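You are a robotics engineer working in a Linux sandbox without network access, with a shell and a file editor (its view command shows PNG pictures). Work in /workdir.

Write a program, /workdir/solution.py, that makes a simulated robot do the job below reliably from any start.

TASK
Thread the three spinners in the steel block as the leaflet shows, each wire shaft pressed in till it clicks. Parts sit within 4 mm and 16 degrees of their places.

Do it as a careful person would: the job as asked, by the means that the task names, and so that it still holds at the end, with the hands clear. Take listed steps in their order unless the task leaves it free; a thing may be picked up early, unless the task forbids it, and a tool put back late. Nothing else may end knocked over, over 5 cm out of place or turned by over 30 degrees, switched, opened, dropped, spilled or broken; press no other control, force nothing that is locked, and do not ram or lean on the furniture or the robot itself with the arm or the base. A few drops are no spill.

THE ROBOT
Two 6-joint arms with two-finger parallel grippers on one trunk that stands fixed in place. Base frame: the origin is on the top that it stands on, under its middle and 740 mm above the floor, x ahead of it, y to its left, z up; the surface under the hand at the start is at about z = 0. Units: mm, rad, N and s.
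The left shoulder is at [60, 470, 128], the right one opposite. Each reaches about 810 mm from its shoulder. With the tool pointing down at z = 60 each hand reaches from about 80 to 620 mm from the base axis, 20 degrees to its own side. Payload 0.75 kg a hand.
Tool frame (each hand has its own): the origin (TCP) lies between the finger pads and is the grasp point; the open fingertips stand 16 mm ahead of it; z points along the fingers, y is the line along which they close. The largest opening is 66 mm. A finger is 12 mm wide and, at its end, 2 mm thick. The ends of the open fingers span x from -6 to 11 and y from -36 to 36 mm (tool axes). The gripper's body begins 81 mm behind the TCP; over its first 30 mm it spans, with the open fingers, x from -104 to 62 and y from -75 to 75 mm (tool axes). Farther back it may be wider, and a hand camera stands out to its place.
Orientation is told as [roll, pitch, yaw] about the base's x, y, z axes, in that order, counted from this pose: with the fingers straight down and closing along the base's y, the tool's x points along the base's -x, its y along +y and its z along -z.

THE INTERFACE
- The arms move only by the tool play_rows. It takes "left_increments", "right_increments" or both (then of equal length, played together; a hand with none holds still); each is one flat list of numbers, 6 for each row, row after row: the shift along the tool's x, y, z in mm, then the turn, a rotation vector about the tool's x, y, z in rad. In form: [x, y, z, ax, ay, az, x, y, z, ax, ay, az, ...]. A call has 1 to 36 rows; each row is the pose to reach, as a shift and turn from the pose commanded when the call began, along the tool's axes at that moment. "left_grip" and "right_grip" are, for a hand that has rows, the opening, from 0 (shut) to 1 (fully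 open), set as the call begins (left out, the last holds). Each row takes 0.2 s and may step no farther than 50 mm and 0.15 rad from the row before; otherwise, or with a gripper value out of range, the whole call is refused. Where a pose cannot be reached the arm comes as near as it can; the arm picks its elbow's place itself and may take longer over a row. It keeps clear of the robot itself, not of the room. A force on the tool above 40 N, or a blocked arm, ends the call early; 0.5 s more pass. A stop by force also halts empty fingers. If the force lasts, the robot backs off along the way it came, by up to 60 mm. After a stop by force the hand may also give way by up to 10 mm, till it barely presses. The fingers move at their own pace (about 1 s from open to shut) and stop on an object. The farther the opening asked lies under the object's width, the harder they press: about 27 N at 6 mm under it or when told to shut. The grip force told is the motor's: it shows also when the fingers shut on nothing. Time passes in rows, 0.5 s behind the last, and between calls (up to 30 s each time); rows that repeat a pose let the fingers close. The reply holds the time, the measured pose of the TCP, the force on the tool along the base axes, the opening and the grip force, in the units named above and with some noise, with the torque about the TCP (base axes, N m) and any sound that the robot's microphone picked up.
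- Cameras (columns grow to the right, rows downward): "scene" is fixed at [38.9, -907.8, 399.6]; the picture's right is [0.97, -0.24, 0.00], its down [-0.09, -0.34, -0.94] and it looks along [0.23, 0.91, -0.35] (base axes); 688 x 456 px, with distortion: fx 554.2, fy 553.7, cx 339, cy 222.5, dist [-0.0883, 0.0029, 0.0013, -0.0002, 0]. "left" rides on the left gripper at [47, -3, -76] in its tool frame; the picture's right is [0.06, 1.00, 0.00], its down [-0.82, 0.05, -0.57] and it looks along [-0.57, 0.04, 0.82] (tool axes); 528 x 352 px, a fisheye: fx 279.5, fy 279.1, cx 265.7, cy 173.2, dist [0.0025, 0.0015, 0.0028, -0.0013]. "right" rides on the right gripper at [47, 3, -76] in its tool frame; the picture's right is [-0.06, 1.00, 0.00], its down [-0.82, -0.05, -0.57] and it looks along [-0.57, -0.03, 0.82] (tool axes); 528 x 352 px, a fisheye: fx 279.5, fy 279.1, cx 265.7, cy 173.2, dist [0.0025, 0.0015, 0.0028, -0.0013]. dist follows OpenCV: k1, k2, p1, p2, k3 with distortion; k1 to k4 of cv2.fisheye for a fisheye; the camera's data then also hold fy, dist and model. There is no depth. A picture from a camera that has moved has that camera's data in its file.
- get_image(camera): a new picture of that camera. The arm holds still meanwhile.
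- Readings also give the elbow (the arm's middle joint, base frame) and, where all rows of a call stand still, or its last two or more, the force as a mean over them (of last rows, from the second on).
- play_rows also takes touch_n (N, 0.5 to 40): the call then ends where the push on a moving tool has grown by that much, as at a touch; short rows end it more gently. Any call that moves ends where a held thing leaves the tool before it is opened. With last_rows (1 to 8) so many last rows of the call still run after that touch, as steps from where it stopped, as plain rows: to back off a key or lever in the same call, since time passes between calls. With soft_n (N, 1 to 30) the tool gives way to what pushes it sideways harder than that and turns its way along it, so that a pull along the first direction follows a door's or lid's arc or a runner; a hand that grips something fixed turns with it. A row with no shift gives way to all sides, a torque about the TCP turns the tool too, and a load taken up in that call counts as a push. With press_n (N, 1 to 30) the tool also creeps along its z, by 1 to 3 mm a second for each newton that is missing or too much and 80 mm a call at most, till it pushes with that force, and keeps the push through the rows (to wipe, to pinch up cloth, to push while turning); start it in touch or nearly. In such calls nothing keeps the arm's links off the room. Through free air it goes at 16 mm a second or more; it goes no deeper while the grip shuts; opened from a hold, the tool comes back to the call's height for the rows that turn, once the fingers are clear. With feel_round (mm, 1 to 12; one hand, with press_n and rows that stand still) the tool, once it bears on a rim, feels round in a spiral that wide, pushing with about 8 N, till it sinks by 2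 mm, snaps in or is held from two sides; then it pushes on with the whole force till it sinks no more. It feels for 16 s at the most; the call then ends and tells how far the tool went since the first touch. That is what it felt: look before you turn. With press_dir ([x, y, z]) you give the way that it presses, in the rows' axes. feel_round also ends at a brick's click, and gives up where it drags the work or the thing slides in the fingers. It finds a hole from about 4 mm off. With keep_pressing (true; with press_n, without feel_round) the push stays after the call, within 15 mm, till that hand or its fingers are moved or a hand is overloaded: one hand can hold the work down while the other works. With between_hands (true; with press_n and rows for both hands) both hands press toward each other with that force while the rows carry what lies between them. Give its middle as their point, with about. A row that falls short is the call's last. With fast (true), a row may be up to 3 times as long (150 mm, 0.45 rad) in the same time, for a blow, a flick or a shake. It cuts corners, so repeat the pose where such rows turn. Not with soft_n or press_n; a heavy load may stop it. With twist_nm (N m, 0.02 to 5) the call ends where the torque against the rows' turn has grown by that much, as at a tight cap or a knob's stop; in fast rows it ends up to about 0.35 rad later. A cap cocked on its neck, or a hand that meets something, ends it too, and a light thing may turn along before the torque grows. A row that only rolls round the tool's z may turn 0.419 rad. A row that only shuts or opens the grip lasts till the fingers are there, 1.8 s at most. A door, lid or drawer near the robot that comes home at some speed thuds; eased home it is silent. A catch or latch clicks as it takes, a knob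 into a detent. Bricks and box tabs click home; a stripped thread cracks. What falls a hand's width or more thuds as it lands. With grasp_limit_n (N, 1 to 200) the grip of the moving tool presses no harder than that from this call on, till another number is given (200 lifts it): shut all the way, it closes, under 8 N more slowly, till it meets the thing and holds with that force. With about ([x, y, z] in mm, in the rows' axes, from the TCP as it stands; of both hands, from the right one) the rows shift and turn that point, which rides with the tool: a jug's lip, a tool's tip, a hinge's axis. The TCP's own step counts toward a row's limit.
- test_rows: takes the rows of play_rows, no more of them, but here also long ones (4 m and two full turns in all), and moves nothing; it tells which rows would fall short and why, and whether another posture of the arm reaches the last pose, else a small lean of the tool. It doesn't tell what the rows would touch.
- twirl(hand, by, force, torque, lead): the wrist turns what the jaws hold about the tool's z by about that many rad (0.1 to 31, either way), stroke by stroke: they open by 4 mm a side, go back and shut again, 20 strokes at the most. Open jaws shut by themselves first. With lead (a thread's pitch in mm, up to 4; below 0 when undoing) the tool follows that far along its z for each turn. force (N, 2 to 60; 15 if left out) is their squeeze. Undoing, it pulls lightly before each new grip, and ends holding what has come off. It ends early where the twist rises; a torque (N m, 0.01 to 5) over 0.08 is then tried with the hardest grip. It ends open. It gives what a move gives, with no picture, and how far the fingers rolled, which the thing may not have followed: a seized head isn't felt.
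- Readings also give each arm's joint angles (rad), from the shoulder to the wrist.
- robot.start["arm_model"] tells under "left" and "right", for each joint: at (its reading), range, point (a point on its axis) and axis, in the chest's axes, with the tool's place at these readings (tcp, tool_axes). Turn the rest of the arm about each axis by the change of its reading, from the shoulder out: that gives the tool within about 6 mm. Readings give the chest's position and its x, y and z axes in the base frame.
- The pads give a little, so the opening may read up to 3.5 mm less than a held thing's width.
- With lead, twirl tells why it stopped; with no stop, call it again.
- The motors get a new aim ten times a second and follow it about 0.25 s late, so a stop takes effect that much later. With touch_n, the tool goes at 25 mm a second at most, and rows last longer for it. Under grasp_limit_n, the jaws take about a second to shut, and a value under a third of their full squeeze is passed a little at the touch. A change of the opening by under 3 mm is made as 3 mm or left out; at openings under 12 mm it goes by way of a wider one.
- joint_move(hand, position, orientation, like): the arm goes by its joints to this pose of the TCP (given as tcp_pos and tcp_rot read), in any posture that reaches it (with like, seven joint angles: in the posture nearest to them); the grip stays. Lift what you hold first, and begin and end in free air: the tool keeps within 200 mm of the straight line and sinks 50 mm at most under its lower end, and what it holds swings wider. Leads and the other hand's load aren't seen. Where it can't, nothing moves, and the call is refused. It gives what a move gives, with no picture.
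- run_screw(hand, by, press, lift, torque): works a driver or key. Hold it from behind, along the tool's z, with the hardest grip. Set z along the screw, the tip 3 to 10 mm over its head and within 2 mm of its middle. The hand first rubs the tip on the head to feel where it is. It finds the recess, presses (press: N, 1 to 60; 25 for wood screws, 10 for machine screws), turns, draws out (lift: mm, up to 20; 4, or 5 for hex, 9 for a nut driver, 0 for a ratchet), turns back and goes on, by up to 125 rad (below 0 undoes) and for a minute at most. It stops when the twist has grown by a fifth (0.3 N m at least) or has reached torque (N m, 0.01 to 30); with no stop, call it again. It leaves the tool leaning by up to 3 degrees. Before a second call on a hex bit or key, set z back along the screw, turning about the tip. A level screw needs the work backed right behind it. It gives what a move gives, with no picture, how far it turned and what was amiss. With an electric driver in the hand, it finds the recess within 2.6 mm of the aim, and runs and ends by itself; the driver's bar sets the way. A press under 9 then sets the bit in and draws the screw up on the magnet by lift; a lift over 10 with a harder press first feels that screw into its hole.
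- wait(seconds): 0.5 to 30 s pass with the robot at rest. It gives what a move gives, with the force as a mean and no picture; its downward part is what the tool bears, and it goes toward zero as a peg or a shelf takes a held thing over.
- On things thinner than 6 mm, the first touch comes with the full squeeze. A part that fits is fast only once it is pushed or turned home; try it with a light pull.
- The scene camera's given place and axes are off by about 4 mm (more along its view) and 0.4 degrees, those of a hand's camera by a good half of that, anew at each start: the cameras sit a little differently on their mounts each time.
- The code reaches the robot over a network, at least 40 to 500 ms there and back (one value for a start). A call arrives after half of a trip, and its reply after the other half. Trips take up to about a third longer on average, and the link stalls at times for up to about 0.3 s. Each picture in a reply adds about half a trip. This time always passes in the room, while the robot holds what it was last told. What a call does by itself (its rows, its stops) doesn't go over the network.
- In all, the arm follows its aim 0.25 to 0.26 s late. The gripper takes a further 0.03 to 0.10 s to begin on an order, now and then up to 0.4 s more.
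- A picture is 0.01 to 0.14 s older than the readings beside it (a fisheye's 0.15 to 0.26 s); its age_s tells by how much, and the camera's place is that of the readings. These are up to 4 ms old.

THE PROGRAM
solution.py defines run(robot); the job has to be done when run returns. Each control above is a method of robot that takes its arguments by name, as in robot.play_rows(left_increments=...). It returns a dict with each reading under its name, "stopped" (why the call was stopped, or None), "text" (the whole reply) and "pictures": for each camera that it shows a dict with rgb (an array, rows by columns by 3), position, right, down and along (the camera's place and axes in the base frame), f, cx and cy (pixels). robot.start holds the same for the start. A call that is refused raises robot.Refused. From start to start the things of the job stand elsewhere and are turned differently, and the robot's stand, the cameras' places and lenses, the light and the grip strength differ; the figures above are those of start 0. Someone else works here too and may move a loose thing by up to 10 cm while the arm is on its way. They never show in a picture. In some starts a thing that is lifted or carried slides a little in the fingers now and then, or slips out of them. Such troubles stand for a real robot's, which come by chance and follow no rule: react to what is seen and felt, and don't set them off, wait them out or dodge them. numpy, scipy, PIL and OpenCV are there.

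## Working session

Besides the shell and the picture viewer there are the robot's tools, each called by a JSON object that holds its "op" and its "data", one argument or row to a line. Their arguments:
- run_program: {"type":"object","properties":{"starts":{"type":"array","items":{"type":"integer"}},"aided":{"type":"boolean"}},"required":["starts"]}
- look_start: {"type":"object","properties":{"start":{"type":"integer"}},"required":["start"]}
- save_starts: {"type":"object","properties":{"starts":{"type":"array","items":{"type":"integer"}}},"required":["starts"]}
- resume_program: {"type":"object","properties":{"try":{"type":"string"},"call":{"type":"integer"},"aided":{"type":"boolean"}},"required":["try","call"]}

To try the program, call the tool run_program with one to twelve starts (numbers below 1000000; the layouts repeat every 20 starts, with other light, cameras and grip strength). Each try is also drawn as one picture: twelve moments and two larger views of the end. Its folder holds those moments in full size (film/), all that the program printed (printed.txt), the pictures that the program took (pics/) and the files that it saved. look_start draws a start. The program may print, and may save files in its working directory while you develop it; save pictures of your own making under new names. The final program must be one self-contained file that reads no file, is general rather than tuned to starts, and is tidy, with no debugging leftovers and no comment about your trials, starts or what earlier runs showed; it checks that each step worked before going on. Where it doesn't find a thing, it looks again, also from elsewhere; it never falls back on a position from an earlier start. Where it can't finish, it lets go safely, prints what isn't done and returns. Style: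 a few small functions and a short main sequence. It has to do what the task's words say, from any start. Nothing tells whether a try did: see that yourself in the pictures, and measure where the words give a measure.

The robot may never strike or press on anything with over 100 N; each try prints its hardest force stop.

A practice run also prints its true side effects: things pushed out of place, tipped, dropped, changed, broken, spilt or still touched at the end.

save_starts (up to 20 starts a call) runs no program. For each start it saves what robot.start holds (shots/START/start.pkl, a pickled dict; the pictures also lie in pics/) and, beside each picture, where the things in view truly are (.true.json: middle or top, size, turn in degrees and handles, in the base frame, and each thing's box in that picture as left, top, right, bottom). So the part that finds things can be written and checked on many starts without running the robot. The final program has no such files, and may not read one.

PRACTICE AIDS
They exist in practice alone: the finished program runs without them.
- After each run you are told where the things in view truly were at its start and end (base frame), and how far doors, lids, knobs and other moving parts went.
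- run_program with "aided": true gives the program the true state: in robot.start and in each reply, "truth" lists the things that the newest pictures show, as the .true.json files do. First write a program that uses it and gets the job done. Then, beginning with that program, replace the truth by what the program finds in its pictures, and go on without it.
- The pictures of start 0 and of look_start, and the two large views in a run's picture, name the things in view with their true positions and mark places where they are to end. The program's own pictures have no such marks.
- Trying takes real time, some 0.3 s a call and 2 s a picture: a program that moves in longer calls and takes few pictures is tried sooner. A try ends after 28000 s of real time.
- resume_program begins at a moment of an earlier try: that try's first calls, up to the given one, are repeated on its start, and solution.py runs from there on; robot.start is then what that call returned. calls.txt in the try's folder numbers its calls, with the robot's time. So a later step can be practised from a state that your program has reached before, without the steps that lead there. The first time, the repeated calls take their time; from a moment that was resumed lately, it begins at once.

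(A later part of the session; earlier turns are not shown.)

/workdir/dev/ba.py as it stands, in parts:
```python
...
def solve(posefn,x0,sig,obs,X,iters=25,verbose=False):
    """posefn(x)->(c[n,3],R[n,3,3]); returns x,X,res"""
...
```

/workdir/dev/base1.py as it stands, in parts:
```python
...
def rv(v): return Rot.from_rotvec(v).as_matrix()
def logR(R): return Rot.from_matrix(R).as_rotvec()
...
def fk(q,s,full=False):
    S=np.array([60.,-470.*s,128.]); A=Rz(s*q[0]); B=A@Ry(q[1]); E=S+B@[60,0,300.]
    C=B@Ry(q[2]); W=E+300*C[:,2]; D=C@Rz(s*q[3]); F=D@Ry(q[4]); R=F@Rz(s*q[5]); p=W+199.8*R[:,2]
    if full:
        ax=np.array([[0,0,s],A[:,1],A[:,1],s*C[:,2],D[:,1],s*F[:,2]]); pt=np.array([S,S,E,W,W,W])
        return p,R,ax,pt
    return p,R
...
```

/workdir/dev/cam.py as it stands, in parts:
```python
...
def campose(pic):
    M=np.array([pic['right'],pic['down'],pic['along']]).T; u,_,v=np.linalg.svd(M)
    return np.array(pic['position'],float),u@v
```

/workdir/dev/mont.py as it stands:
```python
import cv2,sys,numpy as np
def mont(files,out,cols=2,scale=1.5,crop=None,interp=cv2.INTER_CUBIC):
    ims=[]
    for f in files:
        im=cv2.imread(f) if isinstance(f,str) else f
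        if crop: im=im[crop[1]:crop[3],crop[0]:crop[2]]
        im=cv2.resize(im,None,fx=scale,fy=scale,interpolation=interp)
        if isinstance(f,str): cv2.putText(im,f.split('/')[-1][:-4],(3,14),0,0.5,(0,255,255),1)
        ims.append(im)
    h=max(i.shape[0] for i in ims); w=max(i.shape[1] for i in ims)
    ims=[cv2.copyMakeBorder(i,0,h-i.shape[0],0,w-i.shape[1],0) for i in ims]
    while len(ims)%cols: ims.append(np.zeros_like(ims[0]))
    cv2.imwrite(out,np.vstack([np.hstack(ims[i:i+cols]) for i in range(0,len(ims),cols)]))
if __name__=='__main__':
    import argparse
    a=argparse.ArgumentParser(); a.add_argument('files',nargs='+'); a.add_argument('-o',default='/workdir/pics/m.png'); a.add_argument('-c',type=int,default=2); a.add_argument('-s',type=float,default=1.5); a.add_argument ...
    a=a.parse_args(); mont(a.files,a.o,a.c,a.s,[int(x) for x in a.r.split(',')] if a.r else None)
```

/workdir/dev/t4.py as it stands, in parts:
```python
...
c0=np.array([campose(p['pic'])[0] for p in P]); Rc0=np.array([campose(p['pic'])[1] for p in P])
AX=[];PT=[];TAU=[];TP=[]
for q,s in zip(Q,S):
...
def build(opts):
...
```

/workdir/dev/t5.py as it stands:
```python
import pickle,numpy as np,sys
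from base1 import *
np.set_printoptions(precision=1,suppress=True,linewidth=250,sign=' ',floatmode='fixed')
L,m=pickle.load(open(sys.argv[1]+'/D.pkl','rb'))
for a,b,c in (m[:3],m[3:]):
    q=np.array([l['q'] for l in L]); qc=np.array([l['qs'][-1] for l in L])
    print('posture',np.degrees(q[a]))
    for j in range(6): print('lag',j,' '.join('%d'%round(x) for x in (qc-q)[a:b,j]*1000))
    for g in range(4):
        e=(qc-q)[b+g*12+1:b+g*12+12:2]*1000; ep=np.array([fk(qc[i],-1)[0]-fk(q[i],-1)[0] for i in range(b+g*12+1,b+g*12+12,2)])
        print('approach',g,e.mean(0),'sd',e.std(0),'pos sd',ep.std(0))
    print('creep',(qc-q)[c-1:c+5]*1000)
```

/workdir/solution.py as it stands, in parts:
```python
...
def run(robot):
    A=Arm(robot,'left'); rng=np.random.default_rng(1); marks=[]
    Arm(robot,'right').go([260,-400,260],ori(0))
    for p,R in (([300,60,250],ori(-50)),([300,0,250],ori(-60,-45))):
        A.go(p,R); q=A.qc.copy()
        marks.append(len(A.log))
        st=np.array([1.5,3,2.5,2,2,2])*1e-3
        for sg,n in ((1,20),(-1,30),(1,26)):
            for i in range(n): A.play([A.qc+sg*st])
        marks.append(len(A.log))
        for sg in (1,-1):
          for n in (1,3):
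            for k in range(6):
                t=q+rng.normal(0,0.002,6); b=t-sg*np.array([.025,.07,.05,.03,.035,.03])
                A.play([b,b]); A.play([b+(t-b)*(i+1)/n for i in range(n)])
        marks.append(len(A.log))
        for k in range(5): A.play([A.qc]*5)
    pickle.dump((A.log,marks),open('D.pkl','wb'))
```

{"op": "run_program", "data": {
  "starts": [9]
}}

```text
start 9: the program crashed; ended at 66 s after 79 calls; force stops 0; side effects: none; picture: runs/008_start9/film.png
truly, at the start (base frame, mm): steel threading block middle [331.0, -10.0, 11.0], turned 166.0 degrees; spinner skirt middle [266.0, 299.0, 36.0], turned -100.0 degrees; brass bullet weight middle [303.0, 200.0, 25.0], turned 59.0 degrees; spinner bead middle [232.0, -376.0, 26.0], turned -96.0 degrees; spinner bead middle [241.0, -284.0, 26.0], turned -96.0 degrees; spinner blade middle [340.0, -329.0, 17.0], turned 2.0 degrees; spinner bead middle [290.0, -312.0, 26.0], turned -96.0 degrees; spinner skirt middle [350.0, 166.0, 41.0], turned -83.0 degrees; brass bullet weight middle [342.0, 354.0, 7.0], turned 177.0 degrees; spinner bead middle [286.0, -358.0, 26.0], turned -96.0 degrees; spinner blade middle [430.0, -370.0, 9.0], turned 58.0 degrees; spinner bead middle [246.0, -238.0, 26.0], turned -96.0 degrees; spinner skirt middle [378.0, 410.0, 12.0], turned -26.0 degrees; brass bullet weight middle [354.0, 287.0, 25.0], turned 12.0 degrees; spinner bead middle [295.0, -267.0, 26.0], turned -96.0 degrees; spinner blade middle [281.0, -387.0, 17.0], turned 143.0 degrees
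truly, at the end (base frame, mm): steel threading block middle [331.0, -10.0, 11.0], turned 166.0 degrees; spinner skirt middle [266.0, 299.0, 36.0], turned -100.0 degrees; brass bullet weight middle [303.0, 200.0, 25.0], turned 59.0 degrees; spinner bead middle [232.0, -376.0, 26.0], turned -96.0 degrees; spinner bead middle [241.0, -284.0, 26.0], turned -96.0 degrees; spinner blade middle [340.0, -329.0, 17.0], turned 2.0 degrees; spinner bead middle [290.0, -312.0, 26.0], turned -96.0 degrees; spinner skirt middle [350.0, 166.0, 41.0], turned -83.0 degrees; brass bullet weight middle [342.0, 354.0, 7.0], turned 177.0 degrees; spinner bead middle [286.0, -358.0, 26.0], turned -96.0 degrees; spinner blade middle [430.0, -370.0, 9.0], turned 58.0 degrees; spinner bead middle [246.0, -238.0, 26.0], turned -96.0 degrees; spinner skirt middle [378.0, 410.0, 12.0], turned -26.0 degrees; brass bullet weight middle [354.0, 287.0, 25.0], turned 12.0 degrees; spinner bead middle [295.0, -267.0, 26.0], turned -96.0 degrees; spinner blade middle [281.0, -387.0, 17.0], turned 143.0 degrees
Traceback (most recent call last):
  File "solution.py", line 80, in run
    A.play([b,b]); A.play([b+(t-b)*(i+1)/n for i in range(n)])
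    ~~~~~~^^^^^^^
  File "solution.py", line 48, in play
    r = s.robot.play_rows(**a, **kw); s.qc=np.array(qs[-1]); s.take(r)
Refused: row 1 steps farther than a row can; nothing moved
```

```bash
cd /workdir/dev; python3 t5.py ../runs/008_start9; python3 t4.py ../runs/007_start9 none,v flex
```

```text
['none', 'v'] median 0.275 rms 0.461 (free 0.237)
Loff0=0.35(0.00)  Loff1=0.25(0.01)  Loff2=0.03(0.01)  Loff3=-2.47(0.00)  Loff4=1.23(0.01)  Loff5=-1.87(0.29)  Lcamr0=-0.08(0.00)  Lcamr1=-0.02(0.01)  Lcamr2=0.10(0.29)  Lcamt0=2.80(0.04)  Lcamt1=-0.17(0.24)  Lcamt2=3.12(0.04)  Roff0=0.14(0.01)  Roff1=0.03(0.01)  Roff2=0.04(0.01)  Roff3=1.00(0.00)  Roff4=-0.87(0.01)  Roff5=-1.52(0.29)  Rcamr0=-0.27(0.01)  Rcamr1=-0.09(0.01)  Rcamr2=-0.13(0.29)  Rcamt0=-3.74(0.04)  Rcamt1=0.82(0.24)  Rcamt2=2.51(0.04)
['flex'] median 0.271 rms 0.458 (free 0.237)Traceback (most recent call last):
  File "/workdir/dev/t5.py", line 4, in <module>
    L,m=pickle.load(open(sys.argv[1]+'/D.pkl','rb'))
                    ~~~~^^^^^^^^^^^^^^^^^^^^^^^^^^^
FileNotFoundError: [Errno 2] No such file or directory: '../runs/008_start9/D.pkl'
```

```bash
cd /workdir; sed -i 's/A.play(\[b,b\]); A.play/A.play([(A.qc+b)\/2,b,b]); A.play/; s/for n in (1,3)/for n in (2,5)/' solution.py
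```

```text
(no output)
```

{"op": "run_program", "data": {
  "starts": [9]
}}

```text
start 9: the program crashed; ended at 193 s after 209 calls; force stops 0; side effects: none; picture: runs/009_start9/film.png
truly, at the start (base frame, mm): steel threading block middle [331.0, -10.0, 11.0], turned 166.0 degrees; spinner skirt middle [266.0, 299.0, 36.0], turned -100.0 degrees; brass bullet weight middle [303.0, 200.0, 25.0], turned 59.0 degrees; spinner bead middle [232.0, -376.0, 26.0], turned -96.0 degrees; spinner bead middle [241.0, -284.0, 26.0], turned -96.0 degrees; spinner blade middle [340.0, -329.0, 17.0], turned 2.0 degrees; spinner bead middle [290.0, -312.0, 26.0], turned -96.0 degrees; spinner skirt middle [350.0, 166.0, 41.0], turned -83.0 degrees; brass bullet weight middle [342.0, 354.0, 7.0], turned 177.0 degrees; spinner bead middle [286.0, -358.0, 26.0], turned -96.0 degrees; spinner blade middle [430.0, -370.0, 9.0], turned 58.0 degrees; spinner bead middle [246.0, -238.0, 26.0], turned -96.0 degrees; spinner skirt middle [378.0, 410.0, 12.0], turned -26.0 degrees; brass bullet weight middle [354.0, 287.0, 25.0], turned 12.0 degrees; spinner bead middle [295.0, -267.0, 26.0], turned -96.0 degrees; spinner blade middle [281.0, -387.0, 17.0], turned 143.0 degrees
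truly, at the end (base frame, mm): steel threading block middle [331.0, -10.0, 11.0], turned 166.0 degrees; spinner skirt middle [266.0, 299.0, 36.0], turned -100.0 degrees; brass bullet weight middle [303.0, 200.0, 25.0], turned 59.0 degrees; spinner bead middle [232.0, -376.0, 26.0], turned -96.0 degrees; spinner bead middle [241.0, -284.0, 26.0], turned -96.0 degrees; spinner blade middle [340.0, -329.0, 17.0], turned 2.0 degrees; spinner bead middle [290.0, -312.0, 26.0], turned -96.0 degrees; spinner skirt middle [350.0, 166.0, 41.0], turned -83.0 degrees; brass bullet weight middle [342.0, 354.0, 7.0], turned 177.0 degrees; spinner bead middle [286.0, -358.0, 26.0], turned -96.0 degrees; spinner blade middle [430.0, -370.0, 9.0], turned 58.0 degrees; spinner bead middle [246.0, -238.0, 26.0], turned -96.0 degrees; spinner skirt middle [378.0, 410.0, 12.0], turned -26.0 degrees; brass bullet weight middle [354.0, 287.0, 25.0], turned 12.0 degrees; spinner bead middle [295.0, -267.0, 26.0], turned -96.0 degrees; spinner blade middle [281.0, -387.0, 17.0], turned 143.0 degrees
Traceback (most recent call last):
  File "solution.py", line 80, in run
    A.play([(A.qc+b)/2,b,b]); A.play([b+(t-b)*(i+1)/n for i in range(n)])
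    ~~~~~~^^^^^^^^^^^^^^^^^^
  File "solution.py", line 48, in play
    r = s.robot.play_rows(**a, **kw); s.qc=np.array(qs[-1]); s.take(r)
Refused: row 1 steps farther than a row can; nothing moved
```

```bash
cd /workdir/dev; python3 t5.py ../runs/009_start9
```

```text
Traceback (most recent call last):
  File "/workdir/dev/t5.py", line 4, in <module>
    L,m=pickle.load(open(sys.argv[1]+'/D.pkl','rb'))
                    ~~~~^^^^^^^^^^^^^^^^^^^^^^^^^^^
FileNotFoundError: [Errno 2] No such file or directory: '../runs/009_start9/D.pkl'
```

```bash
cd /workdir; sed -i 's/A.play(\[(A.qc+b)\/2,b,b\]); A.play/A.goq(b); A.play/; s/for n in (2,5)/for n in (3,8)/' solution.py
```

```text
(no output)
```

{"op": "run_program", "data": {
  "starts": [9]
}}

```text
start 9: the program ran to its end; ended at 270 s after 261 calls; force stops 0; side effects: none; picture: runs/010_start9/film.png
truly, at the start (base frame, mm): steel threading block middle [331.0, -10.0, 11.0], turned 166.0 degrees; spinner skirt middle [266.0, 299.0, 36.0], turned -100.0 degrees; brass bullet weight middle [303.0, 200.0, 25.0], turned 59.0 degrees; spinner bead middle [232.0, -376.0, 26.0], turned -96.0 degrees; spinner bead middle [241.0, -284.0, 26.0], turned -96.0 degrees; spinner blade middle [340.0, -329.0, 17.0], turned 2.0 degrees; spinner bead middle [290.0, -312.0, 26.0], turned -96.0 degrees; spinner skirt middle [350.0, 166.0, 41.0], turned -83.0 degrees; brass bullet weight middle [342.0, 354.0, 7.0], turned 177.0 degrees; spinner bead middle [286.0, -358.0, 26.0], turned -96.0 degrees; spinner blade middle [430.0, -370.0, 9.0], turned 58.0 degrees; spinner bead middle [246.0, -238.0, 26.0], turned -96.0 degrees; spinner skirt middle [378.0, 410.0, 12.0], turned -26.0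 degrees; brass bullet weight middle [354.0, 287.0, 25.0], turned 12.0 degrees; spinner bead middle [295.0, -267.0, 26.0], turned -96.0 degrees; spinner blade middle [281.0, -387.0, 17.0], turned 143.0 degrees
truly, at the end (base frame, mm): steel threading block middle [331.0, -10.0, 11.0], turned 166.0 degrees; spinner skirt middle [266.0, 299.0, 36.0], turned -100.0 degrees; brass bullet weight middle [303.0, 200.0, 25.0], turned 59.0 degrees; spinner bead middle [232.0, -376.0, 26.0], turned -96.0 degrees; spinner bead middle [241.0, -284.0, 26.0], turned -96.0 degrees; spinner blade middle [340.0, -329.0, 17.0], turned 2.0 degrees; spinner bead middle [290.0, -312.0, 26.0], turned -96.0 degrees; spinner skirt middle [350.0, 166.0, 41.0], turned -83.0 degrees; brass bullet weight middle [342.0, 354.0, 7.0], turned 177.0 degrees; spinner bead middle [286.0, -358.0, 26.0], turned -96.0 degrees; spinner blade middle [430.0, -370.0, 9.0], turned 58.0 degrees; spinner bead middle [246.0, -238.0, 26.0], turned -96.0 degrees; spinner skirt middle [378.0, 410.0, 12.0], turned -26.0 degrees; brass bullet weight middle [354.0, 287.0, 25.0], turned 12.0 degrees; spinner bead middle [295.0, -267.0, 26.0], turned -96.0 degrees; spinner blade middle [281.0, -387.0, 17.0], turned 143.0 degrees
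```

```bash
cd /workdir/dev; python3 t5.py ../runs/010_start9
```

```text
posture [ 59.6  25.6  49.1  -0.0 105.2   9.8]
lag 0 2 0 1 2 3 2 1 1 2 2 1 2 2 1 2 1 0 0 1 3 1 0 -2 -4 -4 -2 -3 -5 -6 -4 -4 -4 -5 -5 -6 -6 -5 -5 -5 -5 -5 -6 -5 -5 -5 -4 -4 -2 -4 -5 -2 0 1 2 0 -1 0 1 1 2 2 1 1 2 4 3 1 0 0 0 1 2 2 2 1 2
lag 1 10 10 8 7 9 10 8 11 11 8 10 8 6 10 12 9 7 11 7 7 3 0 -3 -4 -8 -10 -15 -16 -19 -21 -23 -27 -30 -31 -32 -34 -33 -31 -29 -30 -32 -31 -31 -31 -26 -30 -23 -28 -30 -32 -28 -24 -21 -17 -14 -12 -10 -6 -4 1 3 6 8 10 12 9 10 15 4 7 7 6 7 6 9 11
lag 2 -3 1 3 3 2 1 6 6 7 6 4 4 8 1 2 7 7 6 9 12 10 8 5 0 -1 -4 0 1 0 -3 3 2 4 6 7 4 5 2 0 2 4 -2 8 2 -1 8 -3 4 5 6 10 9 9 -6 -5 -2 2 2 5 3 4 2 3 3 5 5 6 -2 5 6 2 3 7 6 4 2
lag 3 2 6 7 2 3 4 7 3 5 8 9 4 5 8 2 4 8 8 2 3 1 1 4 1 0 -1 4 3 2 4 2 3 5 4 5 3 4 3 4 3 3 3 2 1 1 -3 -2 1 3 1 2 3 4 7 9 10 9 10 9 6 2 3 6 0 2 4 5 8 6 4 4 6 4 5 8 3
lag 4 2 2 -3 -2 2 4 0 2 2 -4 2 0 -4 4 4 2 1 4 -1 -1 -4 -7 -8 -4 -5 -2 -5 -5 -7 -6 -8 -8 -7 -9 -4 -5 -8 -5 -3 -6 -6 -3 -10 -6 -3 -11 2 -8 -8 -10 -7 -3 -4 5 7 2 3 1 2 0 3 4 1 4 6 0 0 6 -6 -4 2 -4 -3 -3 1 3
lag 5 -1 0 3 5 3 3 3 3 4 5 5 4 4 6 7 1 1 3 2 5 3 1 -1 -3 -3 0 -4 -5 -6 -2 -5 -5 -6 -6 -6 -9 -8 -10 -8 -6 -1 -2 -1 -2 -1 -2 0 1 -4 -6 -3 -1 2 4 3 2 5 6 5 7 8 0 2 3 5 5 3 4 3 4 6 6 8 0 -1 1
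approach 0 [  1.1  13.8   5.4   6.9   3.9   4.1] sd [ 1.3  2.1  4.3  1.5  3.0  2.1] pos sd [ 0.4  0.4  0.7]
approach 1 [  1.1  12.4   6.7   5.4   2.3   1.7] sd [ 1.1  2.4  4.5  2.8  2.8  1.7] pos sd [ 0.4  0.3  0.2]
approach 2 [ -2.8 -29.7  -6.1  -0.8  -4.2   0.1] sd [ 0.7  3.1  6.8  2.3  4.3  1.5] pos sd [ 0.4  0.4  0.8]
approach 3 [ -4.2 -31.3  -0.5   2.8  -4.3  -2.0] sd [ 0.7  2.1  3.8  1.3  2.5  1.4] pos sd [ 0.4  0.2  0.7]
creep [[ -3.1 -32.4   2.1   2.5  -5.7  -2.9]
 [ -2.3 -26.9  -2.1   1.4  -1.7  -2.4]
 [ -2.2 -27.1  -0.0   1.4  -3.6  -2.3]
 [ -2.7 -24.6  -2.8   2.8  -1.5  -2.5]
 [ -2.6 -23.6  -3.0   2.9  -1.3  -2.4]
 [ -3.2 -25.7   1.8   2.9  -4.0  -3.0]]
posture [64.1  6.6 90.5 -4.8 39.4  6.5]
lag 0 1 1 3 3 4 3 2 2 -1 0 -1 0 1 -1 -1 0 0 -1 1 2 1 -2 -2 -4 -4 -5 -5 -3 -5 -3 -4 -4 -3 -3 -3 -4 -5 -2 -3 -2 -2 -1 -4 -3 -4 -5 -2 -2 -4 -4 -2 -1 1 2 1 3 5 4 3 3 3 3 2 2 -2 0 1 -2 -1 0 -1 -1 0 1 1 0
lag 1 -17 -14 -11 -8 -5 -1 1 4 7 10 13 14 16 17 14 17 17 17 14 16 13 9 7 3 0 -3 -6 -8 -10 -14 -16 -20 -21 -22 -23 -23 -21 -22 -21 -22 -23 -21 -22 -23 -20 -23 -23 -24 -25 -25 -22 -19 -15 -12 -8 -6 -2 0 4 7 9 12 13 16 16 14 15 17 15 15 15 16 16 14 16 15
lag 2 -1 0 2 3 6 2 3 0 1 3 3 3 -3 -6 -2 -2 -5 -2 1 2 -3 -3 -7 -8 -10 -12 -8 -11 -13 -13 -14 -6 -9 -12 -9 -7 -9 -10 -13 -12 -12 -12 -13 -12 -12 -6 -7 -9 -6 -7 -5 -1 -2 2 2 6 2 5 4 0 4 6 6 1 2 3 0 -3 -1 1 -1 -1 -1 0 1 3
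lag 3 8 10 6 1 4 4 6 4 15 10 14 3 8 16 6 8 11 15 2 8 2 11 4 6 1 12 11 1 9 0 5 6 1 1 0 3 5 -1 0 -1 1 -2 6 2 9 6 -2 -4 1 -1 1 8 1 5 8 -1 -1 2 5 3 6 5 7 6 15 7 11 16 7 7 11 11 2 6 7 9
lag 4 3 2 1 -1 -1 -2 -1 4 3 2 3 1 6 8 2 5 8 5 3 5 -3 -7 -7 -1 -2 -1 -7 -4 -4 -5 -2 -10 -5 -4 -6 -7 0 -2 -2 -5 -7 1 -3 -3 0 -8 -5 -7 -9 -11 -1 1 6 4 0 -1 2 -2 2 -1 0 1 -4 1 4 4 2 4 2 2 6 3 6 -1 1 2
lag 5 -1 -7 -2 3 4 2 -1 0 -9 -7 -9 -3 -5 -12 -8 -7 -8 -7 -2 -4 -2 -12 1 -5 -2 -3 -7 0 -6 1 -2 -4 -3 0 -2 -2 -4 4 -1 2 0 4 -1 0 0 -2 3 4 -1 1 1 1 7 6 4 6 10 6 3 4 2 1 0 -1 -9 -6 -6 -12 -8 -7 -9 -9 3 2 2 2
approach 0 [ 1.9 16.9  1.3  8.7  3.1 -1.5] sd [ 0.8  2.6  6.2  2.1  4.2  3.3] pos sd [ 0.6  0.6  0.9]
approach 1 [ 0.1 15.1  3.6 12.4 -1.0 -4.8] sd [ 1.5  0.9  1.7  4.9  2.6  5.0] pos sd [ 0.3  0.4  0.4]
approach 2 [ -5.3 -21.0 -13.0   7.2  -5.8  -8.6] sd [ 1.5  1.2  2.7  4.6  3.9  6.1] pos sd [ 0.4  0.6  0.5]
approach 3 [ -4.3 -20.8 -14.6   7.7  -2.7  -8.4] sd [ 1.7  1.0  3.3  2.6  2.7  4.4] pos sd [ 0.8  0.3  0.9]
creep [[ -5.0 -21.3 -16.2   7.7  -4.9 -10.3]
 [ -4.8 -20.2 -13.4   7.7  -5.9  -9.9]
 [ -4.7 -20.1 -11.5   7.8  -4.9  -9.9]
 [ -3.8 -18.7 -11.2   7.1  -4.5  -8.6]
 [ -4.5 -17.2 -12.1   8.2  -3.2 -10.0]
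 [ -3.8 -17.5  -9.0   7.5  -4.0  -8.7]]
```

```bash
cd /workdir/dev; cat > t6.py <<'E'
import pickle,numpy as np,sys
from base1 import *; from cam import *
np.set_printoptions(precision=2,suppress=True,linewidth=250,sign=' ',floatmode='fixed')
P=pickle.load(open('../runs/007_start9/D.pkl','rb'))[0][:60]
M=[];T=[];M2=[];T2=[];E=[]
for p in P:
    c,R=campose(p['pic']); M.append(logR(p['R'].T@R)); T.append(p['R'].T@(c-p['p']))
    pp,RR=fk(p['q0'],-1); M2.append(logR(RR.T@R)); T2.append(RR.T@(c-pp)); E.append(np.r_[pp-p['p'],logR(RR@p['R'].T)*1000])
print('mount via tcp',np.std(M,0)*1000,np.mean(T,0),np.std(T,0)); print('via q',np.std(M2,0)*1000,np.mean(T2,0),np.std(T2,0)); print('fk-tcp',np.mean(E,0),np.std(E,0))
Rm=rv(np.mean(M,0)); print('tcp from cam',np.std([campose(p['pic'])[1].T@(p['p']-campose(p['pic'])[0]) for p in P],0))
L,m=pickle.load(open('../runs/010_start9/D.pkl','rb'))
for a,b,c in (m[:3],m[3:]):
    q=np.array([l['q0'] for l in L]); qc=np.array([l['qs'][-1] for l in L])
    for j in range(6): print('lag',j,' '.join('%d'%round(x) for x in (qc-q)[a:b,j]*1000))
E
python3 t6.py
```

```text
mount via tcp [ 1.57  0.85  0.75] [ 47.25  -2.52 -76.06] [ 0.42  0.28  0.24]
via q [ 1.73  1.04  1.05] [ 47.49  -2.55 -76.10] [ 0.56  0.43  0.40]
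fk-tcp [ 0.24 -0.26 -0.07  0.30  0.29 -0.85] [ 0.28  0.25  0.27  1.15  1.06  1.17]
tcp from cam [ 0.27  0.34  0.25]
lag 0 3 0 1 2 4 1 1 2 3 2 2 1 2 1 1 0 1 0 2 3 2 0 -1 -3 -4 -3 -4 -6 -5 -3 -4 -5 -6 -6 -5 -7 -5 -7 -4 -4 -5 -6 -5 -5 -4 -5 -2 -2 -3 -4 -2 -1 1 2 1 0 0 0 2 1 3 0 1 2 4 3 1 1 1 0 2 1 2 3 1 2
lag 1 8 8 6 5 6 6 6 9 8 4 7 7 4 7 9 8 4 7 5 6 1 -2 -5 -8 -11 -14 -15 -18 -21 -24 -27 -28 -31 -34 -34 -37 -34 -34 -32 -33 -32 -34 -31 -33 -29 -32 -26 -29 -30 -33 -30 -27 -24 -21 -18 -14 -11 -8 -5 -2 1 4 6 9 10 6 7 10 3 4 5 3 6 6 7 8
lag 2 -1 4 6 7 4 7 9 10 10 10 8 8 10 6 6 9 11 12 11 14 11 9 6 4 1 -1 1 4 3 1 7 5 5 10 9 7 6 4 2 6 4 2 8 6 3 8 1 5 5 8 12 13 10 -1 -1 1 1 4 4 7 6 5 7 5 7 8 7 5 7 10 3 6 8 7 6 4
lag 3 2 4 6 1 3 5 7 2 4 6 8 3 5 7 2 4 6 8 1 3 1 1 4 2 0 -2 5 3 1 3 2 4 5 3 5 3 4 4 4 2 3 3 1 -1 0 -2 -2 1 3 1 3 5 5 7 9 9 10 10 8 5 2 4 6 1 3 3 5 7 4 3 5 7 3 5 7 2
lag 4 2 2 -3 -3 1 0 -2 0 0 -6 -1 -2 -4 2 2 2 -1 1 -2 0 -4 -6 -8 -5 -5 -4 -6 -8 -8 -8 -10 -9 -7 -11 -4 -6 -6 -5 -3 -7 -4 -4 -8 -8 -5 -9 0 -7 -8 -10 -6 -4 -4 4 6 2 3 1 3 -2 2 2 -1 3 5 0 0 2 -7 -6 3 -6 -4 -4 0 2
lag 5 0 2 4 6 4 5 5 5 5 6 6 6 7 7 9 0 2 3 5 7 5 3 1 -1 -2 0 -2 -2 -4 -1 -3 -3 -5 -4 -6 -6 -7 -9 -7 -4 -1 -1 1 -1 0 0 1 1 -3 -3 -1 1 3 5 4 4 4 6 6 8 9 0 2 4 6 6 5 5 4 6 8 6 8 2 2 2
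lag 0 2 1 1 2 4 2 2 2 -2 -1 -2 -1 1 -2 -1 0 0 -1 1 2 1 -1 -2 -4 -5 -5 -4 -5 -6 -2 -3 -4 -3 -5 -2 -4 -4 -4 -3 -4 -3 -3 -4 -3 -4 -6 -1 -3 -4 -5 -3 -2 0 1 2 3 5 4 4 2 4 1 1 2 -1 0 1 -2 -2 -1 0 -1 1 2 2 0
lag 1 -19 -16 -13 -10 -7 -4 -1 2 5 8 11 12 15 15 13 16 15 15 12 14 11 8 5 2 -1 -4 -7 -10 -13 -16 -18 -21 -22 -25 -24 -24 -22 -25 -24 -24 -25 -23 -22 -25 -23 -24 -24 -25 -26 -28 -23 -20 -17 -14 -11 -8 -5 -2 1 4 7 10 11 13 14 12 13 14 12 13 13 14 15 13 14 14
lag 2 1 2 4 5 6 5 4 3 2 5 5 5 -2 -3 -1 1 -3 0 2 4 1 -1 -4 -6 -9 -10 -7 -9 -11 -11 -12 -5 -8 -9 -6 -5 -8 -7 -10 -8 -9 -10 -11 -9 -9 -4 -7 -7 -5 -5 -3 0 0 3 5 8 3 6 6 4 4 7 8 4 4 7 2 2 2 3 0 1 0 1 3 4
lag 3 8 8 8 2 4 4 6 4 13 8 14 5 7 13 6 8 12 14 5 7 5 9 7 5 3 13 11 4 9 1 6 4 -1 4 -2 2 3 3 -3 1 -1 0 5 1 8 4 -3 -1 0 1 2 5 2 4 6 -2 0 2 4 4 6 5 7 5 14 7 9 13 6 7 12 12 4 6 4 10
lag 4 2 0 0 -3 -1 -4 0 2 4 2 2 1 5 7 0 4 6 4 3 5 -4 -6 -8 -3 -2 -2 -6 -6 -5 -7 -3 -9 -4 -6 -8 -10 -1 -5 -5 -7 -8 -3 -5 -5 -3 -9 -6 -8 -10 -12 -4 -1 3 3 -3 -1 1 -3 -1 -4 0 2 -5 -1 3 1 0 2 0 2 4 3 5 0 0 2
lag 5 -1 -5 -4 3 7 3 0 -1 -6 -4 -8 -6 -4 -7 -8 -6 -8 -6 -4 -2 -4 -8 -1 -3 -3 -3 -5 -2 -4 1 -1 -1 0 0 0 -1 -1 1 2 2 3 1 1 3 1 0 3 3 1 1 3 3 5 7 7 9 8 7 5 4 4 2 1 1 -7 -4 -2 -7 -8 -6 -8 -9 2 4 6 2
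```

```bash
cd /workdir/dev; sed -e 's/^AX=\[\];PT/import os\nif os.environ.get("VIA"):\n    for s in (-1,1):\n        ii=np.flatnonzero(S==s); Fq=[(fk(P[i]["q0"],s) if os.environ["VIA"]=="q" else (P[i]["p"],P[i]["R"])) for i in ii]\n        mR=rv(np.mean([logR(f[1].T@Rc0[i]) for f,i in zip(Fq,ii)],0)); mt=np.mean([f[1].T@(c0[i]-f[0]) for f,i in zip(Fq,ii)],0)\n        for f,i in zip(Fq,ii): c0[i]=f[0]+f[1]@mt; Rc0[i]=f[1]@mR\nAX=[];PT/' t4.py > t4b.py; for v in "" q t; do VIA=$v python3 t4b.py ../runs/007_start9 none flex,scale,sin,lash,dir;  VIA=$v python3 t4b.py ../runs/007_start1 none flex,scale,sin,lash,dir; done
```

```text
['none'] median 0.275 rms 0.461 (free 0.237)
['flex', 'scale', 'sin', 'lash', 'dir'] median 0.259 rms 0.450 (free 0.237)
['none'] median 0.335 rms 0.539 (free 0.262)
['flex', 'scale', 'sin', 'lash', 'dir'] median 0.304 rms 0.501 (free 0.262)
['none'] median 0.416 rms 0.607 (free 0.237)
['flex', 'scale', 'sin', 'lash', 'dir'] median 0.385 rms 0.587 (free 0.237)
['none'] median 0.445 rms 0.657 (free 0.262)
['flex', 'scale', 'sin', 'lash', 'dir'] median 0.398 rms 0.604 (free 0.262)
['none'] median 0.306 rms 0.485 (free 0.237)
['flex', 'scale', 'sin', 'lash', 'dir'] median 0.290 rms 0.475 (free 0.237)
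['none'] median 0.357 rms 0.556 (free 0.262)
['flex', 'scale', 'sin', 'lash', 'dir'] median 0.330 rms 0.522 (free 0.262)
```

```bash
mkdir -p /workdir/src; cd /workdir
cat > src/10_kin.py <<'E'
"""Threads three inline spinners. Units: mm, rad; the base frame unless told otherwise."""
import cv2
import numpy as np
from scipy import ndimage, sparse
from scipy.optimize import least_squares
from scipy.spatial.transform import Rotation

UP = np.array([0.0, 0.0, 1.0])
TOOL_DOWN = np.diag([-1.0, 1.0, -1.0])


# ---------------------------------------------------------------- geometry and kinematics

def unit(v):
    v = np.asarray(v, float)
    return v / (np.linalg.norm(v, axis=-1, keepdims=True) + 1e-12)


def turn(rotvec):
    return Rotation.from_rotvec(rotvec).as_matrix()


def rotvec(R):
    return Rotation.from_matrix(R).as_rotvec()


def about(axis, angle):
    """Rotations about the x (0), y (1) or z (2) axis, for any array of angles."""
    angle = np.asarray(angle, float)
    R = np.zeros(angle.shape + (3, 3))
    i, j = (axis + 1) % 3, (axis + 2) % 3
    R[..., axis, axis] = 1
    R[..., i, i] = R[..., j, j] = np.cos(angle)
    R[..., j, i] = np.sin(angle)
    R[..., i, j] = -np.sin(angle)
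    return R


def flip(R):
    return np.swapaxes(R, -1, -2)


def apply(R, v):
    return np.einsum('...ij,...j->...i', R, v)


def wrap(angle):
    return (angle + np.pi) % (2 * np.pi) - np.pi


def tool_axes(heading, lean=0.0):
    """The tool with its camera facing that heading, the fingers leaning forward from straight down."""
    return about(2, heading) @ about(1, -np.asarray(lean)) @ TOOL_DOWN


JOINT_LOW = np.array([-3.054, -1.815, 0.035, -3.054, -1.832, -3.054])
JOINT_HIGH = np.array([3.054, 1.221, 3.106, 3.054, 2.199, 3.054])
UPPER_ARM, FOREARM, WRIST = np.array([60.0, 0.0, 300.0]), 300.0, 199.8


def shoulder(side):
    return np.array([60.0, -470.0 * side, 128.0])


def forward(q, side):
    """TCP, tool axes, elbow and wrist for joint angles q; side is 1 (right) or -1 (left)."""
    upper = about(2, side * q[..., 0]) @ about(1, q[..., 1])
    fore = upper @ about(1, q[..., 2])
    R = fore @ about(2, side * q[..., 3]) @ about(1, q[..., 4]) @ about(2, side * q[..., 5])
    elbow = shoulder(side) + upper @ UPPER_ARM
    wrist = elbow + FOREARM * fore[..., 2]
    return wrist + WRIST * R[..., 2], R, elbow, wrist


def inverse(p, R, side, bend=1):
    """Joint angles for a tool pose with the wrist bent one way or the other; NaN out of reach."""
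    w = p - WRIST * R[..., 2] - shoulder(side)
    out, dist, upper = np.hypot(w[..., 0], w[..., 1]), np.linalg.norm(w, axis=-1), np.linalg.norm(UPPER_ARM)
    cosine = (dist ** 2 + upper ** 2 - FOREARM ** 2) / (2 * dist * upper)
    waist = np.arctan2(w[..., 1], w[..., 0])
    rise = np.arctan2(out, w[..., 2]) - np.arccos(np.where(abs(cosine) < 1, cosine, np.nan))
    lift = rise - np.arctan2(UPPER_ARM[0], UPPER_ARM[2])
    fore = np.arctan2(out - upper * np.sin(rise), w[..., 2] - upper * np.cos(rise))
    M = flip(about(2, waist) @ about(1, fore)) @ R
    return np.stack([side * waist, lift, fore - lift,
                     side * np.arctan2(bend * M[..., 1, 2], bend * M[..., 0, 2]),
                     bend * np.arccos(np.clip(M[..., 2, 2], -1, 1)),
                     side * np.arctan2(bend * M[..., 2, 1], -bend * M[..., 2, 0])], -1)


def jacobian(q, side):
    """The TCP's shift and the tool's turn for each joint's turn."""
    p, R = forward(q + 1e-6 * np.vstack([np.zeros(6), np.eye(6)]), side)[:2]
    return np.hstack([p[1:] - p[0], rotvec(R[1:] @ R[0].T)]).T / 1e-6


E
cat > src/20_cam.py <<'E'
# ---------------------------------------------------------------- hand cameras

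def camera_axes(picture):
    u, _, v = np.linalg.svd(np.array([picture['right'], picture['down'], picture['along']]).T)
    return u @ v


class Lens:
    """A fisheye lens: points in the camera's axes to pixels and back."""

    def __init__(self, picture):
        self.focal = np.array([picture['f'], picture['fy']])
        self.centre = np.array([picture['cx'], picture['cy']])
        self.dist = np.r_[np.array(picture['dist'])[::-1], 1.0]

    def pixels(self, points):
        off = np.hypot(points[..., 0], points[..., 1]) + 1e-12
        angle = np.arctan2(off, points[..., 2])
        return points[..., :2] * (angle * np.polyval(self.dist, angle ** 2) / off)[..., None] * self.focal + self.centre

    def rays(self, pixels):
        m = (np.asarray(pixels, float) - self.centre) / self.focal
        bent = np.linalg.norm(m, axis=-1) + 1e-12
        angle = bent
        for _ in range(4):
            angle = bent / np.polyval(self.dist, angle ** 2)
        return np.concatenate([m * (np.sin(angle) / bent)[..., None], np.cos(angle)[..., None]], -1)


def corrected(p, R, q, side, offsets):
    """Where a frame on the hand truly is, that is read at (p, R) with the joints reading q."""
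    p0, R0 = forward(q, side)[:2]
    p1, R1 = forward(q + offsets, side)[:2]
    change = R1 @ flip(R0)
    return p1 + apply(change, p - p0), change @ R


def true_camera(p, R, q, side, errors):
    """A camera's true pose; errors are six joint offsets, then the mount's shift and turn."""
    p, R = corrected(p, R, q, side, errors[:6])
    return p + R @ errors[6:9], R @ turn(errors[9:])


class View:
    """A picture of a hand's camera, with the true pose of the camera and of the tool."""

    def __init__(self, hand, picture):
        self.hand, self.lens, self.rgb = hand, hand.lens, picture['rgb']
        self.read = (np.array(picture['position'], float), camera_axes(picture), hand.q.copy())
        self.opening = hand.opening
        self.locate()

    def locate(self):
        self.p, self.R = true_camera(*self.read, self.hand.side, self.hand.errors)
        shift, axes = self.hand.mount()
        self.tool_R = self.R @ axes.T
        self.tool_p = self.p - self.tool_R @ shift

    def pixels(self, points):
        return self.lens.pixels((np.asarray(points, float) - self.p) @ self.R)

    def rays(self, pixels):
        return self.lens.rays(pixels) @ self.R.T

    def on_level(self, pixels, height):
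        rays = self.rays(pixels)
        return self.p + rays * ((height - self.p[2]) / np.minimum(rays[..., 2], -1e-3))[..., None]


def crossing(origins, rays):
    """The point nearest to all rays."""
    across = np.eye(3) - rays[:, :, None] * rays[:, None, :]
    return np.linalg.solve(across.sum(0) + 1e-9 * np.eye(3), apply(across, origins).sum(0))


E
cat > dev/lib.py <<'E'
import sys,glob,pickle,json,time
for f in sorted(glob.glob('/workdir/src/[0-8]*.py')): exec(compile(open(f).read(),f,'exec'),globals())
np.set_printoptions(precision=2,suppress=True,linewidth=220,sign=' ')
sys.path.insert(0,'/workdir/dev')
from mont import mont
def virt(v,X,mm,px=300,up=UP,img=None):
    """virtual pinhole crop centred on X, mm wide at X"""
    d=np.linalg.norm(X-v.p); z=(X-v.p)/d; x=np.cross(z,up)
    if np.linalg.norm(x)<0.15: x=v.R[:,0]-z*(v.R[:,0]@z)
    x=unit(x); y=np.cross(z,x)
    g=(np.arange(px)-(px-1)/2)*mm/px; G=X+g[None,:,None]*x+g[:,None,None]*y
    u=v.pixels(G).astype(np.float32)
    im=cv2.remap(v.rgb if img is None else img,u[...,0],u[...,1],cv2.INTER_CUBIC)[...,::-1].copy()
    def pr(P):
        r=np.asarray(P,float)-v.p; r=r*(d/(r@z))[...,None]+v.p-X
        return np.stack([r@x,r@y],-1)*px/mm+(px-1)/2
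    return im,pr
def ortho(v,centre,mm,res,z,yaw=0):
    g=(np.arange(int(mm/res))-(int(mm/res)-1)/2)*res; R=about(2,yaw)
    G=np.r_[centre[:2],z]-g[:,None,None]*R[:,0]-g[None,:,None]*R[:,1]
    u=v.pixels(G).astype(np.float32); return cv2.remap(v.rgb,u[...,0],u[...,1],cv2.INTER_CUBIC)[...,::-1].copy()
class FakeHand:
    def __init__(s,side,pic): s.side=side; s.lens=Lens(pic); s.errors=np.zeros(12); s.mounts=[]; s.name='right' if side>0 else 'left'
    def mount(s):
        m=np.mean(s.mounts,0); R=turn(m[3:]); return m[:3]+R@s.errors[6:9],R@turn(s.errors[9:])
def load_old(run,errors=None):
    P=pickle.load(open(run+'/D.pkl','rb'))[0]; H={}; V=[]
    for p in P:
        s=1 if p['side']=='right' else -1
        h=H.setdefault(s,FakeHand(s,p['pic'])); h.q=p['q0']; h.opening=p['opening']
        h.mounts.append(np.r_[p['R'].T@(p['pic']['position']-p['p']),rotvec(p['R'].T@camera_axes(p['pic']))])
        v=View(h,p['pic']); v.tag=p['tag']; v.truth=p['truth']; V.append(v)
    if errors is not None:
        H[-1].errors,H[1].errors=np.array(errors[0]),np.array(errors[1])
    for v in V: v.locate()
    return V,H
E
cat > src/40_calib.py <<'E'
# ---------------------------------------------------------------- self-calibration

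ERROR_SPREAD = np.r_[np.radians([3.0] * 6), [3.0] * 3, np.radians([0.25] * 3)]


def features(view):
    grey = cv2.cvtColor(view.rgb, cv2.COLOR_RGB2GRAY)
    grey = np.clip(grey * (190.0 / np.percentile(grey, 97)), 0, 255).astype(np.uint8)
    free = ~ndimage.binary_dilation(view.fingers(), iterations=5)
    points, marks = cv2.SIFT_create(900, contrastThreshold=0.02, enable_precise_upscale=True).detectAndCompute(
        grey, free.astype(np.uint8))
    if marks is None:
        return np.zeros((0, 2)), np.zeros((0, 128), np.float32)
    return np.array([k.pt for k in points]), np.sqrt(marks / marks.sum(1, keepdims=True))


def matches(view_a, found_a, view_b, found_b):
    """Indices of features that look alike and agree with one motion of the camera."""
    (pixels_a, marks_a), (pixels_b, marks_b) = found_a, found_b
    if min(len(marks_a), len(marks_b)) < 15:
        return np.zeros((2, 0), int)
    gap = np.sqrt(np.maximum(2 - 2 * marks_a @ marks_b.T, 0))
    best, second = np.partition(gap, 1, axis=1)[:, :2].T
    a, b = np.arange(len(gap)), gap.argmin(1)
    rays_a, rays_b = view_a.lens.rays(pixels_a), view_b.lens.rays(pixels_b[b])
    good = (gap.argmin(0)[b] == a) & (best < 0.72 * second) & (best < 0.4) & (rays_a[:, 2] > 0.3) & (rays_b[:, 2] > 0.3)
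    if good.sum() < 12:
        return np.zeros((2, 0), int)
    flat_a, flat_b = (r[good, :2] / r[good, 2:] for r in (rays_a, rays_b))
    agree = cv2.findEssentialMat(flat_a, flat_b, np.eye(3), cv2.RANSAC, 0.999, 0.004)[1]
    if agree is None or agree.sum() < 12:
        return np.zeros((2, 0), int)
    return np.array([a[good], b[good]])[:, agree[:, 0] > 0]


def tracks(views):
    """Spots seen in three views or more: (view, spot) and pixel of each sighting, and the spots' rough places."""
    found = [features(v) for v in views]
    first = np.cumsum([0] + [len(f[0]) for f in found])
    links = np.hstack([matches(views[i], found[i], views[j], found[j]) + first[[i, j], None]
                       for i in range(len(views)) for j in range(i)])
    graph = sparse.coo_matrix((np.ones(links.shape[1]), tuple(links)), (first[-1], first[-1]))
    group = sparse.csgraph.connected_components(graph, directed=False)[1]
    seen_in = np.repeat(np.arange(len(views)), np.diff(first))
    pixels = np.vstack([f[0] for f in found])
    rays = np.vstack([v.rays(f[0]) for v, f in zip(views, found)])
    origins = np.array([v.p for v in views])[seen_in]
    sightings, spots = [], []
    for g in np.flatnonzero(np.bincount(group) >= 3):
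        members = np.flatnonzero(group == g)
        members = members[np.bincount(seen_in[members])[seen_in[members]] == 1]
        if len(members) < 3 or np.ptp(origins[members], axis=0).max() < 40:
            continue
        spot = crossing(origins[members], rays[members])
        if np.median((unit(spot - origins[members]) * rays[members]).sum(1)) > 0.99 and abs(spot[2] - 100) < 300:
            sightings += [(seen_in[m], len(spots), m) for m in members]
            spots.append(spot)
    view, spot, member = np.array(sightings, int).reshape(-1, 3).T
    return view, spot, pixels[member], np.array(spots)


def camera_poses(views, hands, errors):
    poses = [true_camera(*v.read, v.hand.side, errors[hands.index(v.hand)]) for v in views]
    return np.array([p for p, _ in poses]), np.array([R for _, R in poses])


def calibrate(hands, views):
    """Bundle adjustment of both arms' joint offsets and camera mounts. Gives the spots and the misfit in pixels."""
    view, spot, pixels, spots = tracks(views)
    errors, spread = np.array([h.errors for h in hands]), np.tile(ERROR_SPREAD, len(hands))
    lens = views[0].lens
    for step in range(16):
        p, R = camera_poses(views, hands, errors)
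        moved = [camera_poses(views, hands, errors + 1e-5 * d.reshape(errors.shape)) for d in np.eye(errors.size)]
        by_error = np.stack([np.hstack([p1 - p, rotvec(R1 @ flip(R))]) / 1e-5 for p1, R1 in moved], -1)
        arm = spots[spot] - p[view]
        local = apply(flip(R[view]), arm)
        misfit = pixels - lens.pixels(local)
        by_spot = np.stack([(lens.pixels(local + 1e-3 * d) - pixels + misfit) / 1e-3 for d in np.eye(3)], -1) @ flip(R[view])
        size = np.linalg.norm(misfit, axis=1)
        weight = (1 / 0.3 / np.sqrt(1 + (size / max(0.4, 20 * 0.6 ** step)) ** 2))[:, None, None]
        A = np.concatenate([-by_spot, np.cross(by_spot, arm[:, None])], -1) @ by_error[view] * weight
        B, r = by_spot * weight, misfit[..., None] * weight
        sums = sparse.csr_matrix((np.ones(len(spot)), (spot, np.arange(len(spot)))))
        BB, BA, Br = ((sums @ (flip(B) @ M).reshape(len(spot), -1)).reshape(len(spots), 3, -1) for M in (B, A, r))
        BB = np.linalg.inv(BB + 1e-4 * np.eye(3))
        normal = (flip(A) @ A).sum(0) - (flip(BA) @ BB @ BA).sum(0) + np.diag(spread ** -2)
        pull = (flip(A) @ r).sum(0) - (flip(BA) @ BB @ Br).sum(0) - (errors.ravel() / spread ** 2)[:, None]
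        change = np.linalg.solve(normal, pull)
        spots += (BB @ (Br - BA @ change))[..., 0]
        errors += change.reshape(errors.shape)
    for hand, e in zip(hands, errors):
        hand.errors = e
    for v in views:
        v.locate()
    return spots[np.bincount(spot, size < 1.0) >= 3], float(np.median(size))


E
cat > dev/t7.py <<'E'
from lib import *
out={}
for s in (1,9):
    V,H=load_old(f'../runs/007_start{s}')
    for h in H.values():
        G=np.array([cv2.cvtColor(v.rgb,cv2.COLOR_RGB2GRAY) for v in V if v.hand is h]); h.m=np.percentile(G,80,axis=0)<65
    View.fingers=lambda v:v.hand.m
    V=[v for v in V if v.tag=='far']; hs=[H[-1],H[1]]
    t=time.time(); X,e=calibrate(hs,V); E=np.array([h.errors for h in hs]); sc=np.r_[[57.3]*6,1,1,1,[57.3]*3]
    print(s,len(X),e,time.time()-t); print(E*sc); out[s]=(E.copy(),X)
    ref=[(v.p.copy(),v.R.copy(),v.tool_p.copy()) for v in V]
    for k in range(3):
        for h in hs: h.errors=np.zeros(12)
        for v in V: v.locate()
        X2,e=calibrate(hs,V[k::3])
        for v in V: v.locate()
        print(len(X2),e,'tcp diff',np.abs([v.tool_p-r[2] for v,r in zip(V,ref)]).max(0),'rot',np.degrees(np.abs([rotvec(v.R@r[1].T) for v,r in zip(V,ref)]).max(0)))
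    z=X[abs(X[:,2]-8)<20,2]; print(np.histogram(z,np.arange(-4.5,30))[0])
pickle.dump(out,open('cal.pkl','wb'))
E
cd dev; python3 t7.py
```

```text
1 1142 0.39786124407662904 30.693124532699585
[[ 1.57 -0.13 -0.13 -3.04 -0.21  1.42  2.13 -0.76 -2.78  0.05  0.11  0.21]
 [-1.04 -0.3  -0.72  1.29  4.04 -2.19  1.39 -0.91 -1.9  -0.08  0.1  -0.29]]
486 0.22240296368718465 tcp diff [ 0.79  0.67  1.07] rot [ 0.22  0.15  0.08]
349 0.2799434527816057 tcp diff [ 0.52  0.4   0.56] rot [ 0.14  0.14  0.06]
344 0.2531400501731644 tcp diff [ 0.6   0.7   1.24] rot [ 0.2   0.24  0.16]
[  0   2   2   3   5   5   9   7   3   6   4   1   6  11   9  16  24  34  58  35  29  29  17  18  15  12  20  19  26  34  24  20  11   0]
9 1239 0.336510578929117 34.96938967704773
[[ 0.36  0.25  0.05 -2.46  1.19 -1.95 -0.31 -4.16  1.02 -0.02  0.06  0.08]
 [ 0.14  0.02  0.06  1.   -0.87 -1.67  1.05  1.58  4.23 -0.07  0.21  0.16]]
562 0.22573889523884488 tcp diff [ 0.29  0.35  0.24] rot [ 0.09  0.06  0.11]
413 0.24050278009125792 tcp diff [ 0.32  0.15  0.45] rot [ 0.05  0.06  0.07]
433 0.22910588768442047 tcp diff [ 0.6   0.42  1.09] rot [ 0.1   0.09  0.06]
[  1   4   4  12  10   3   4   8   6   7  10  12  11  14  30  41  34  23  24  19  17  20  25  23  32  34  27  21  22  14  11  10   7   0]
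```

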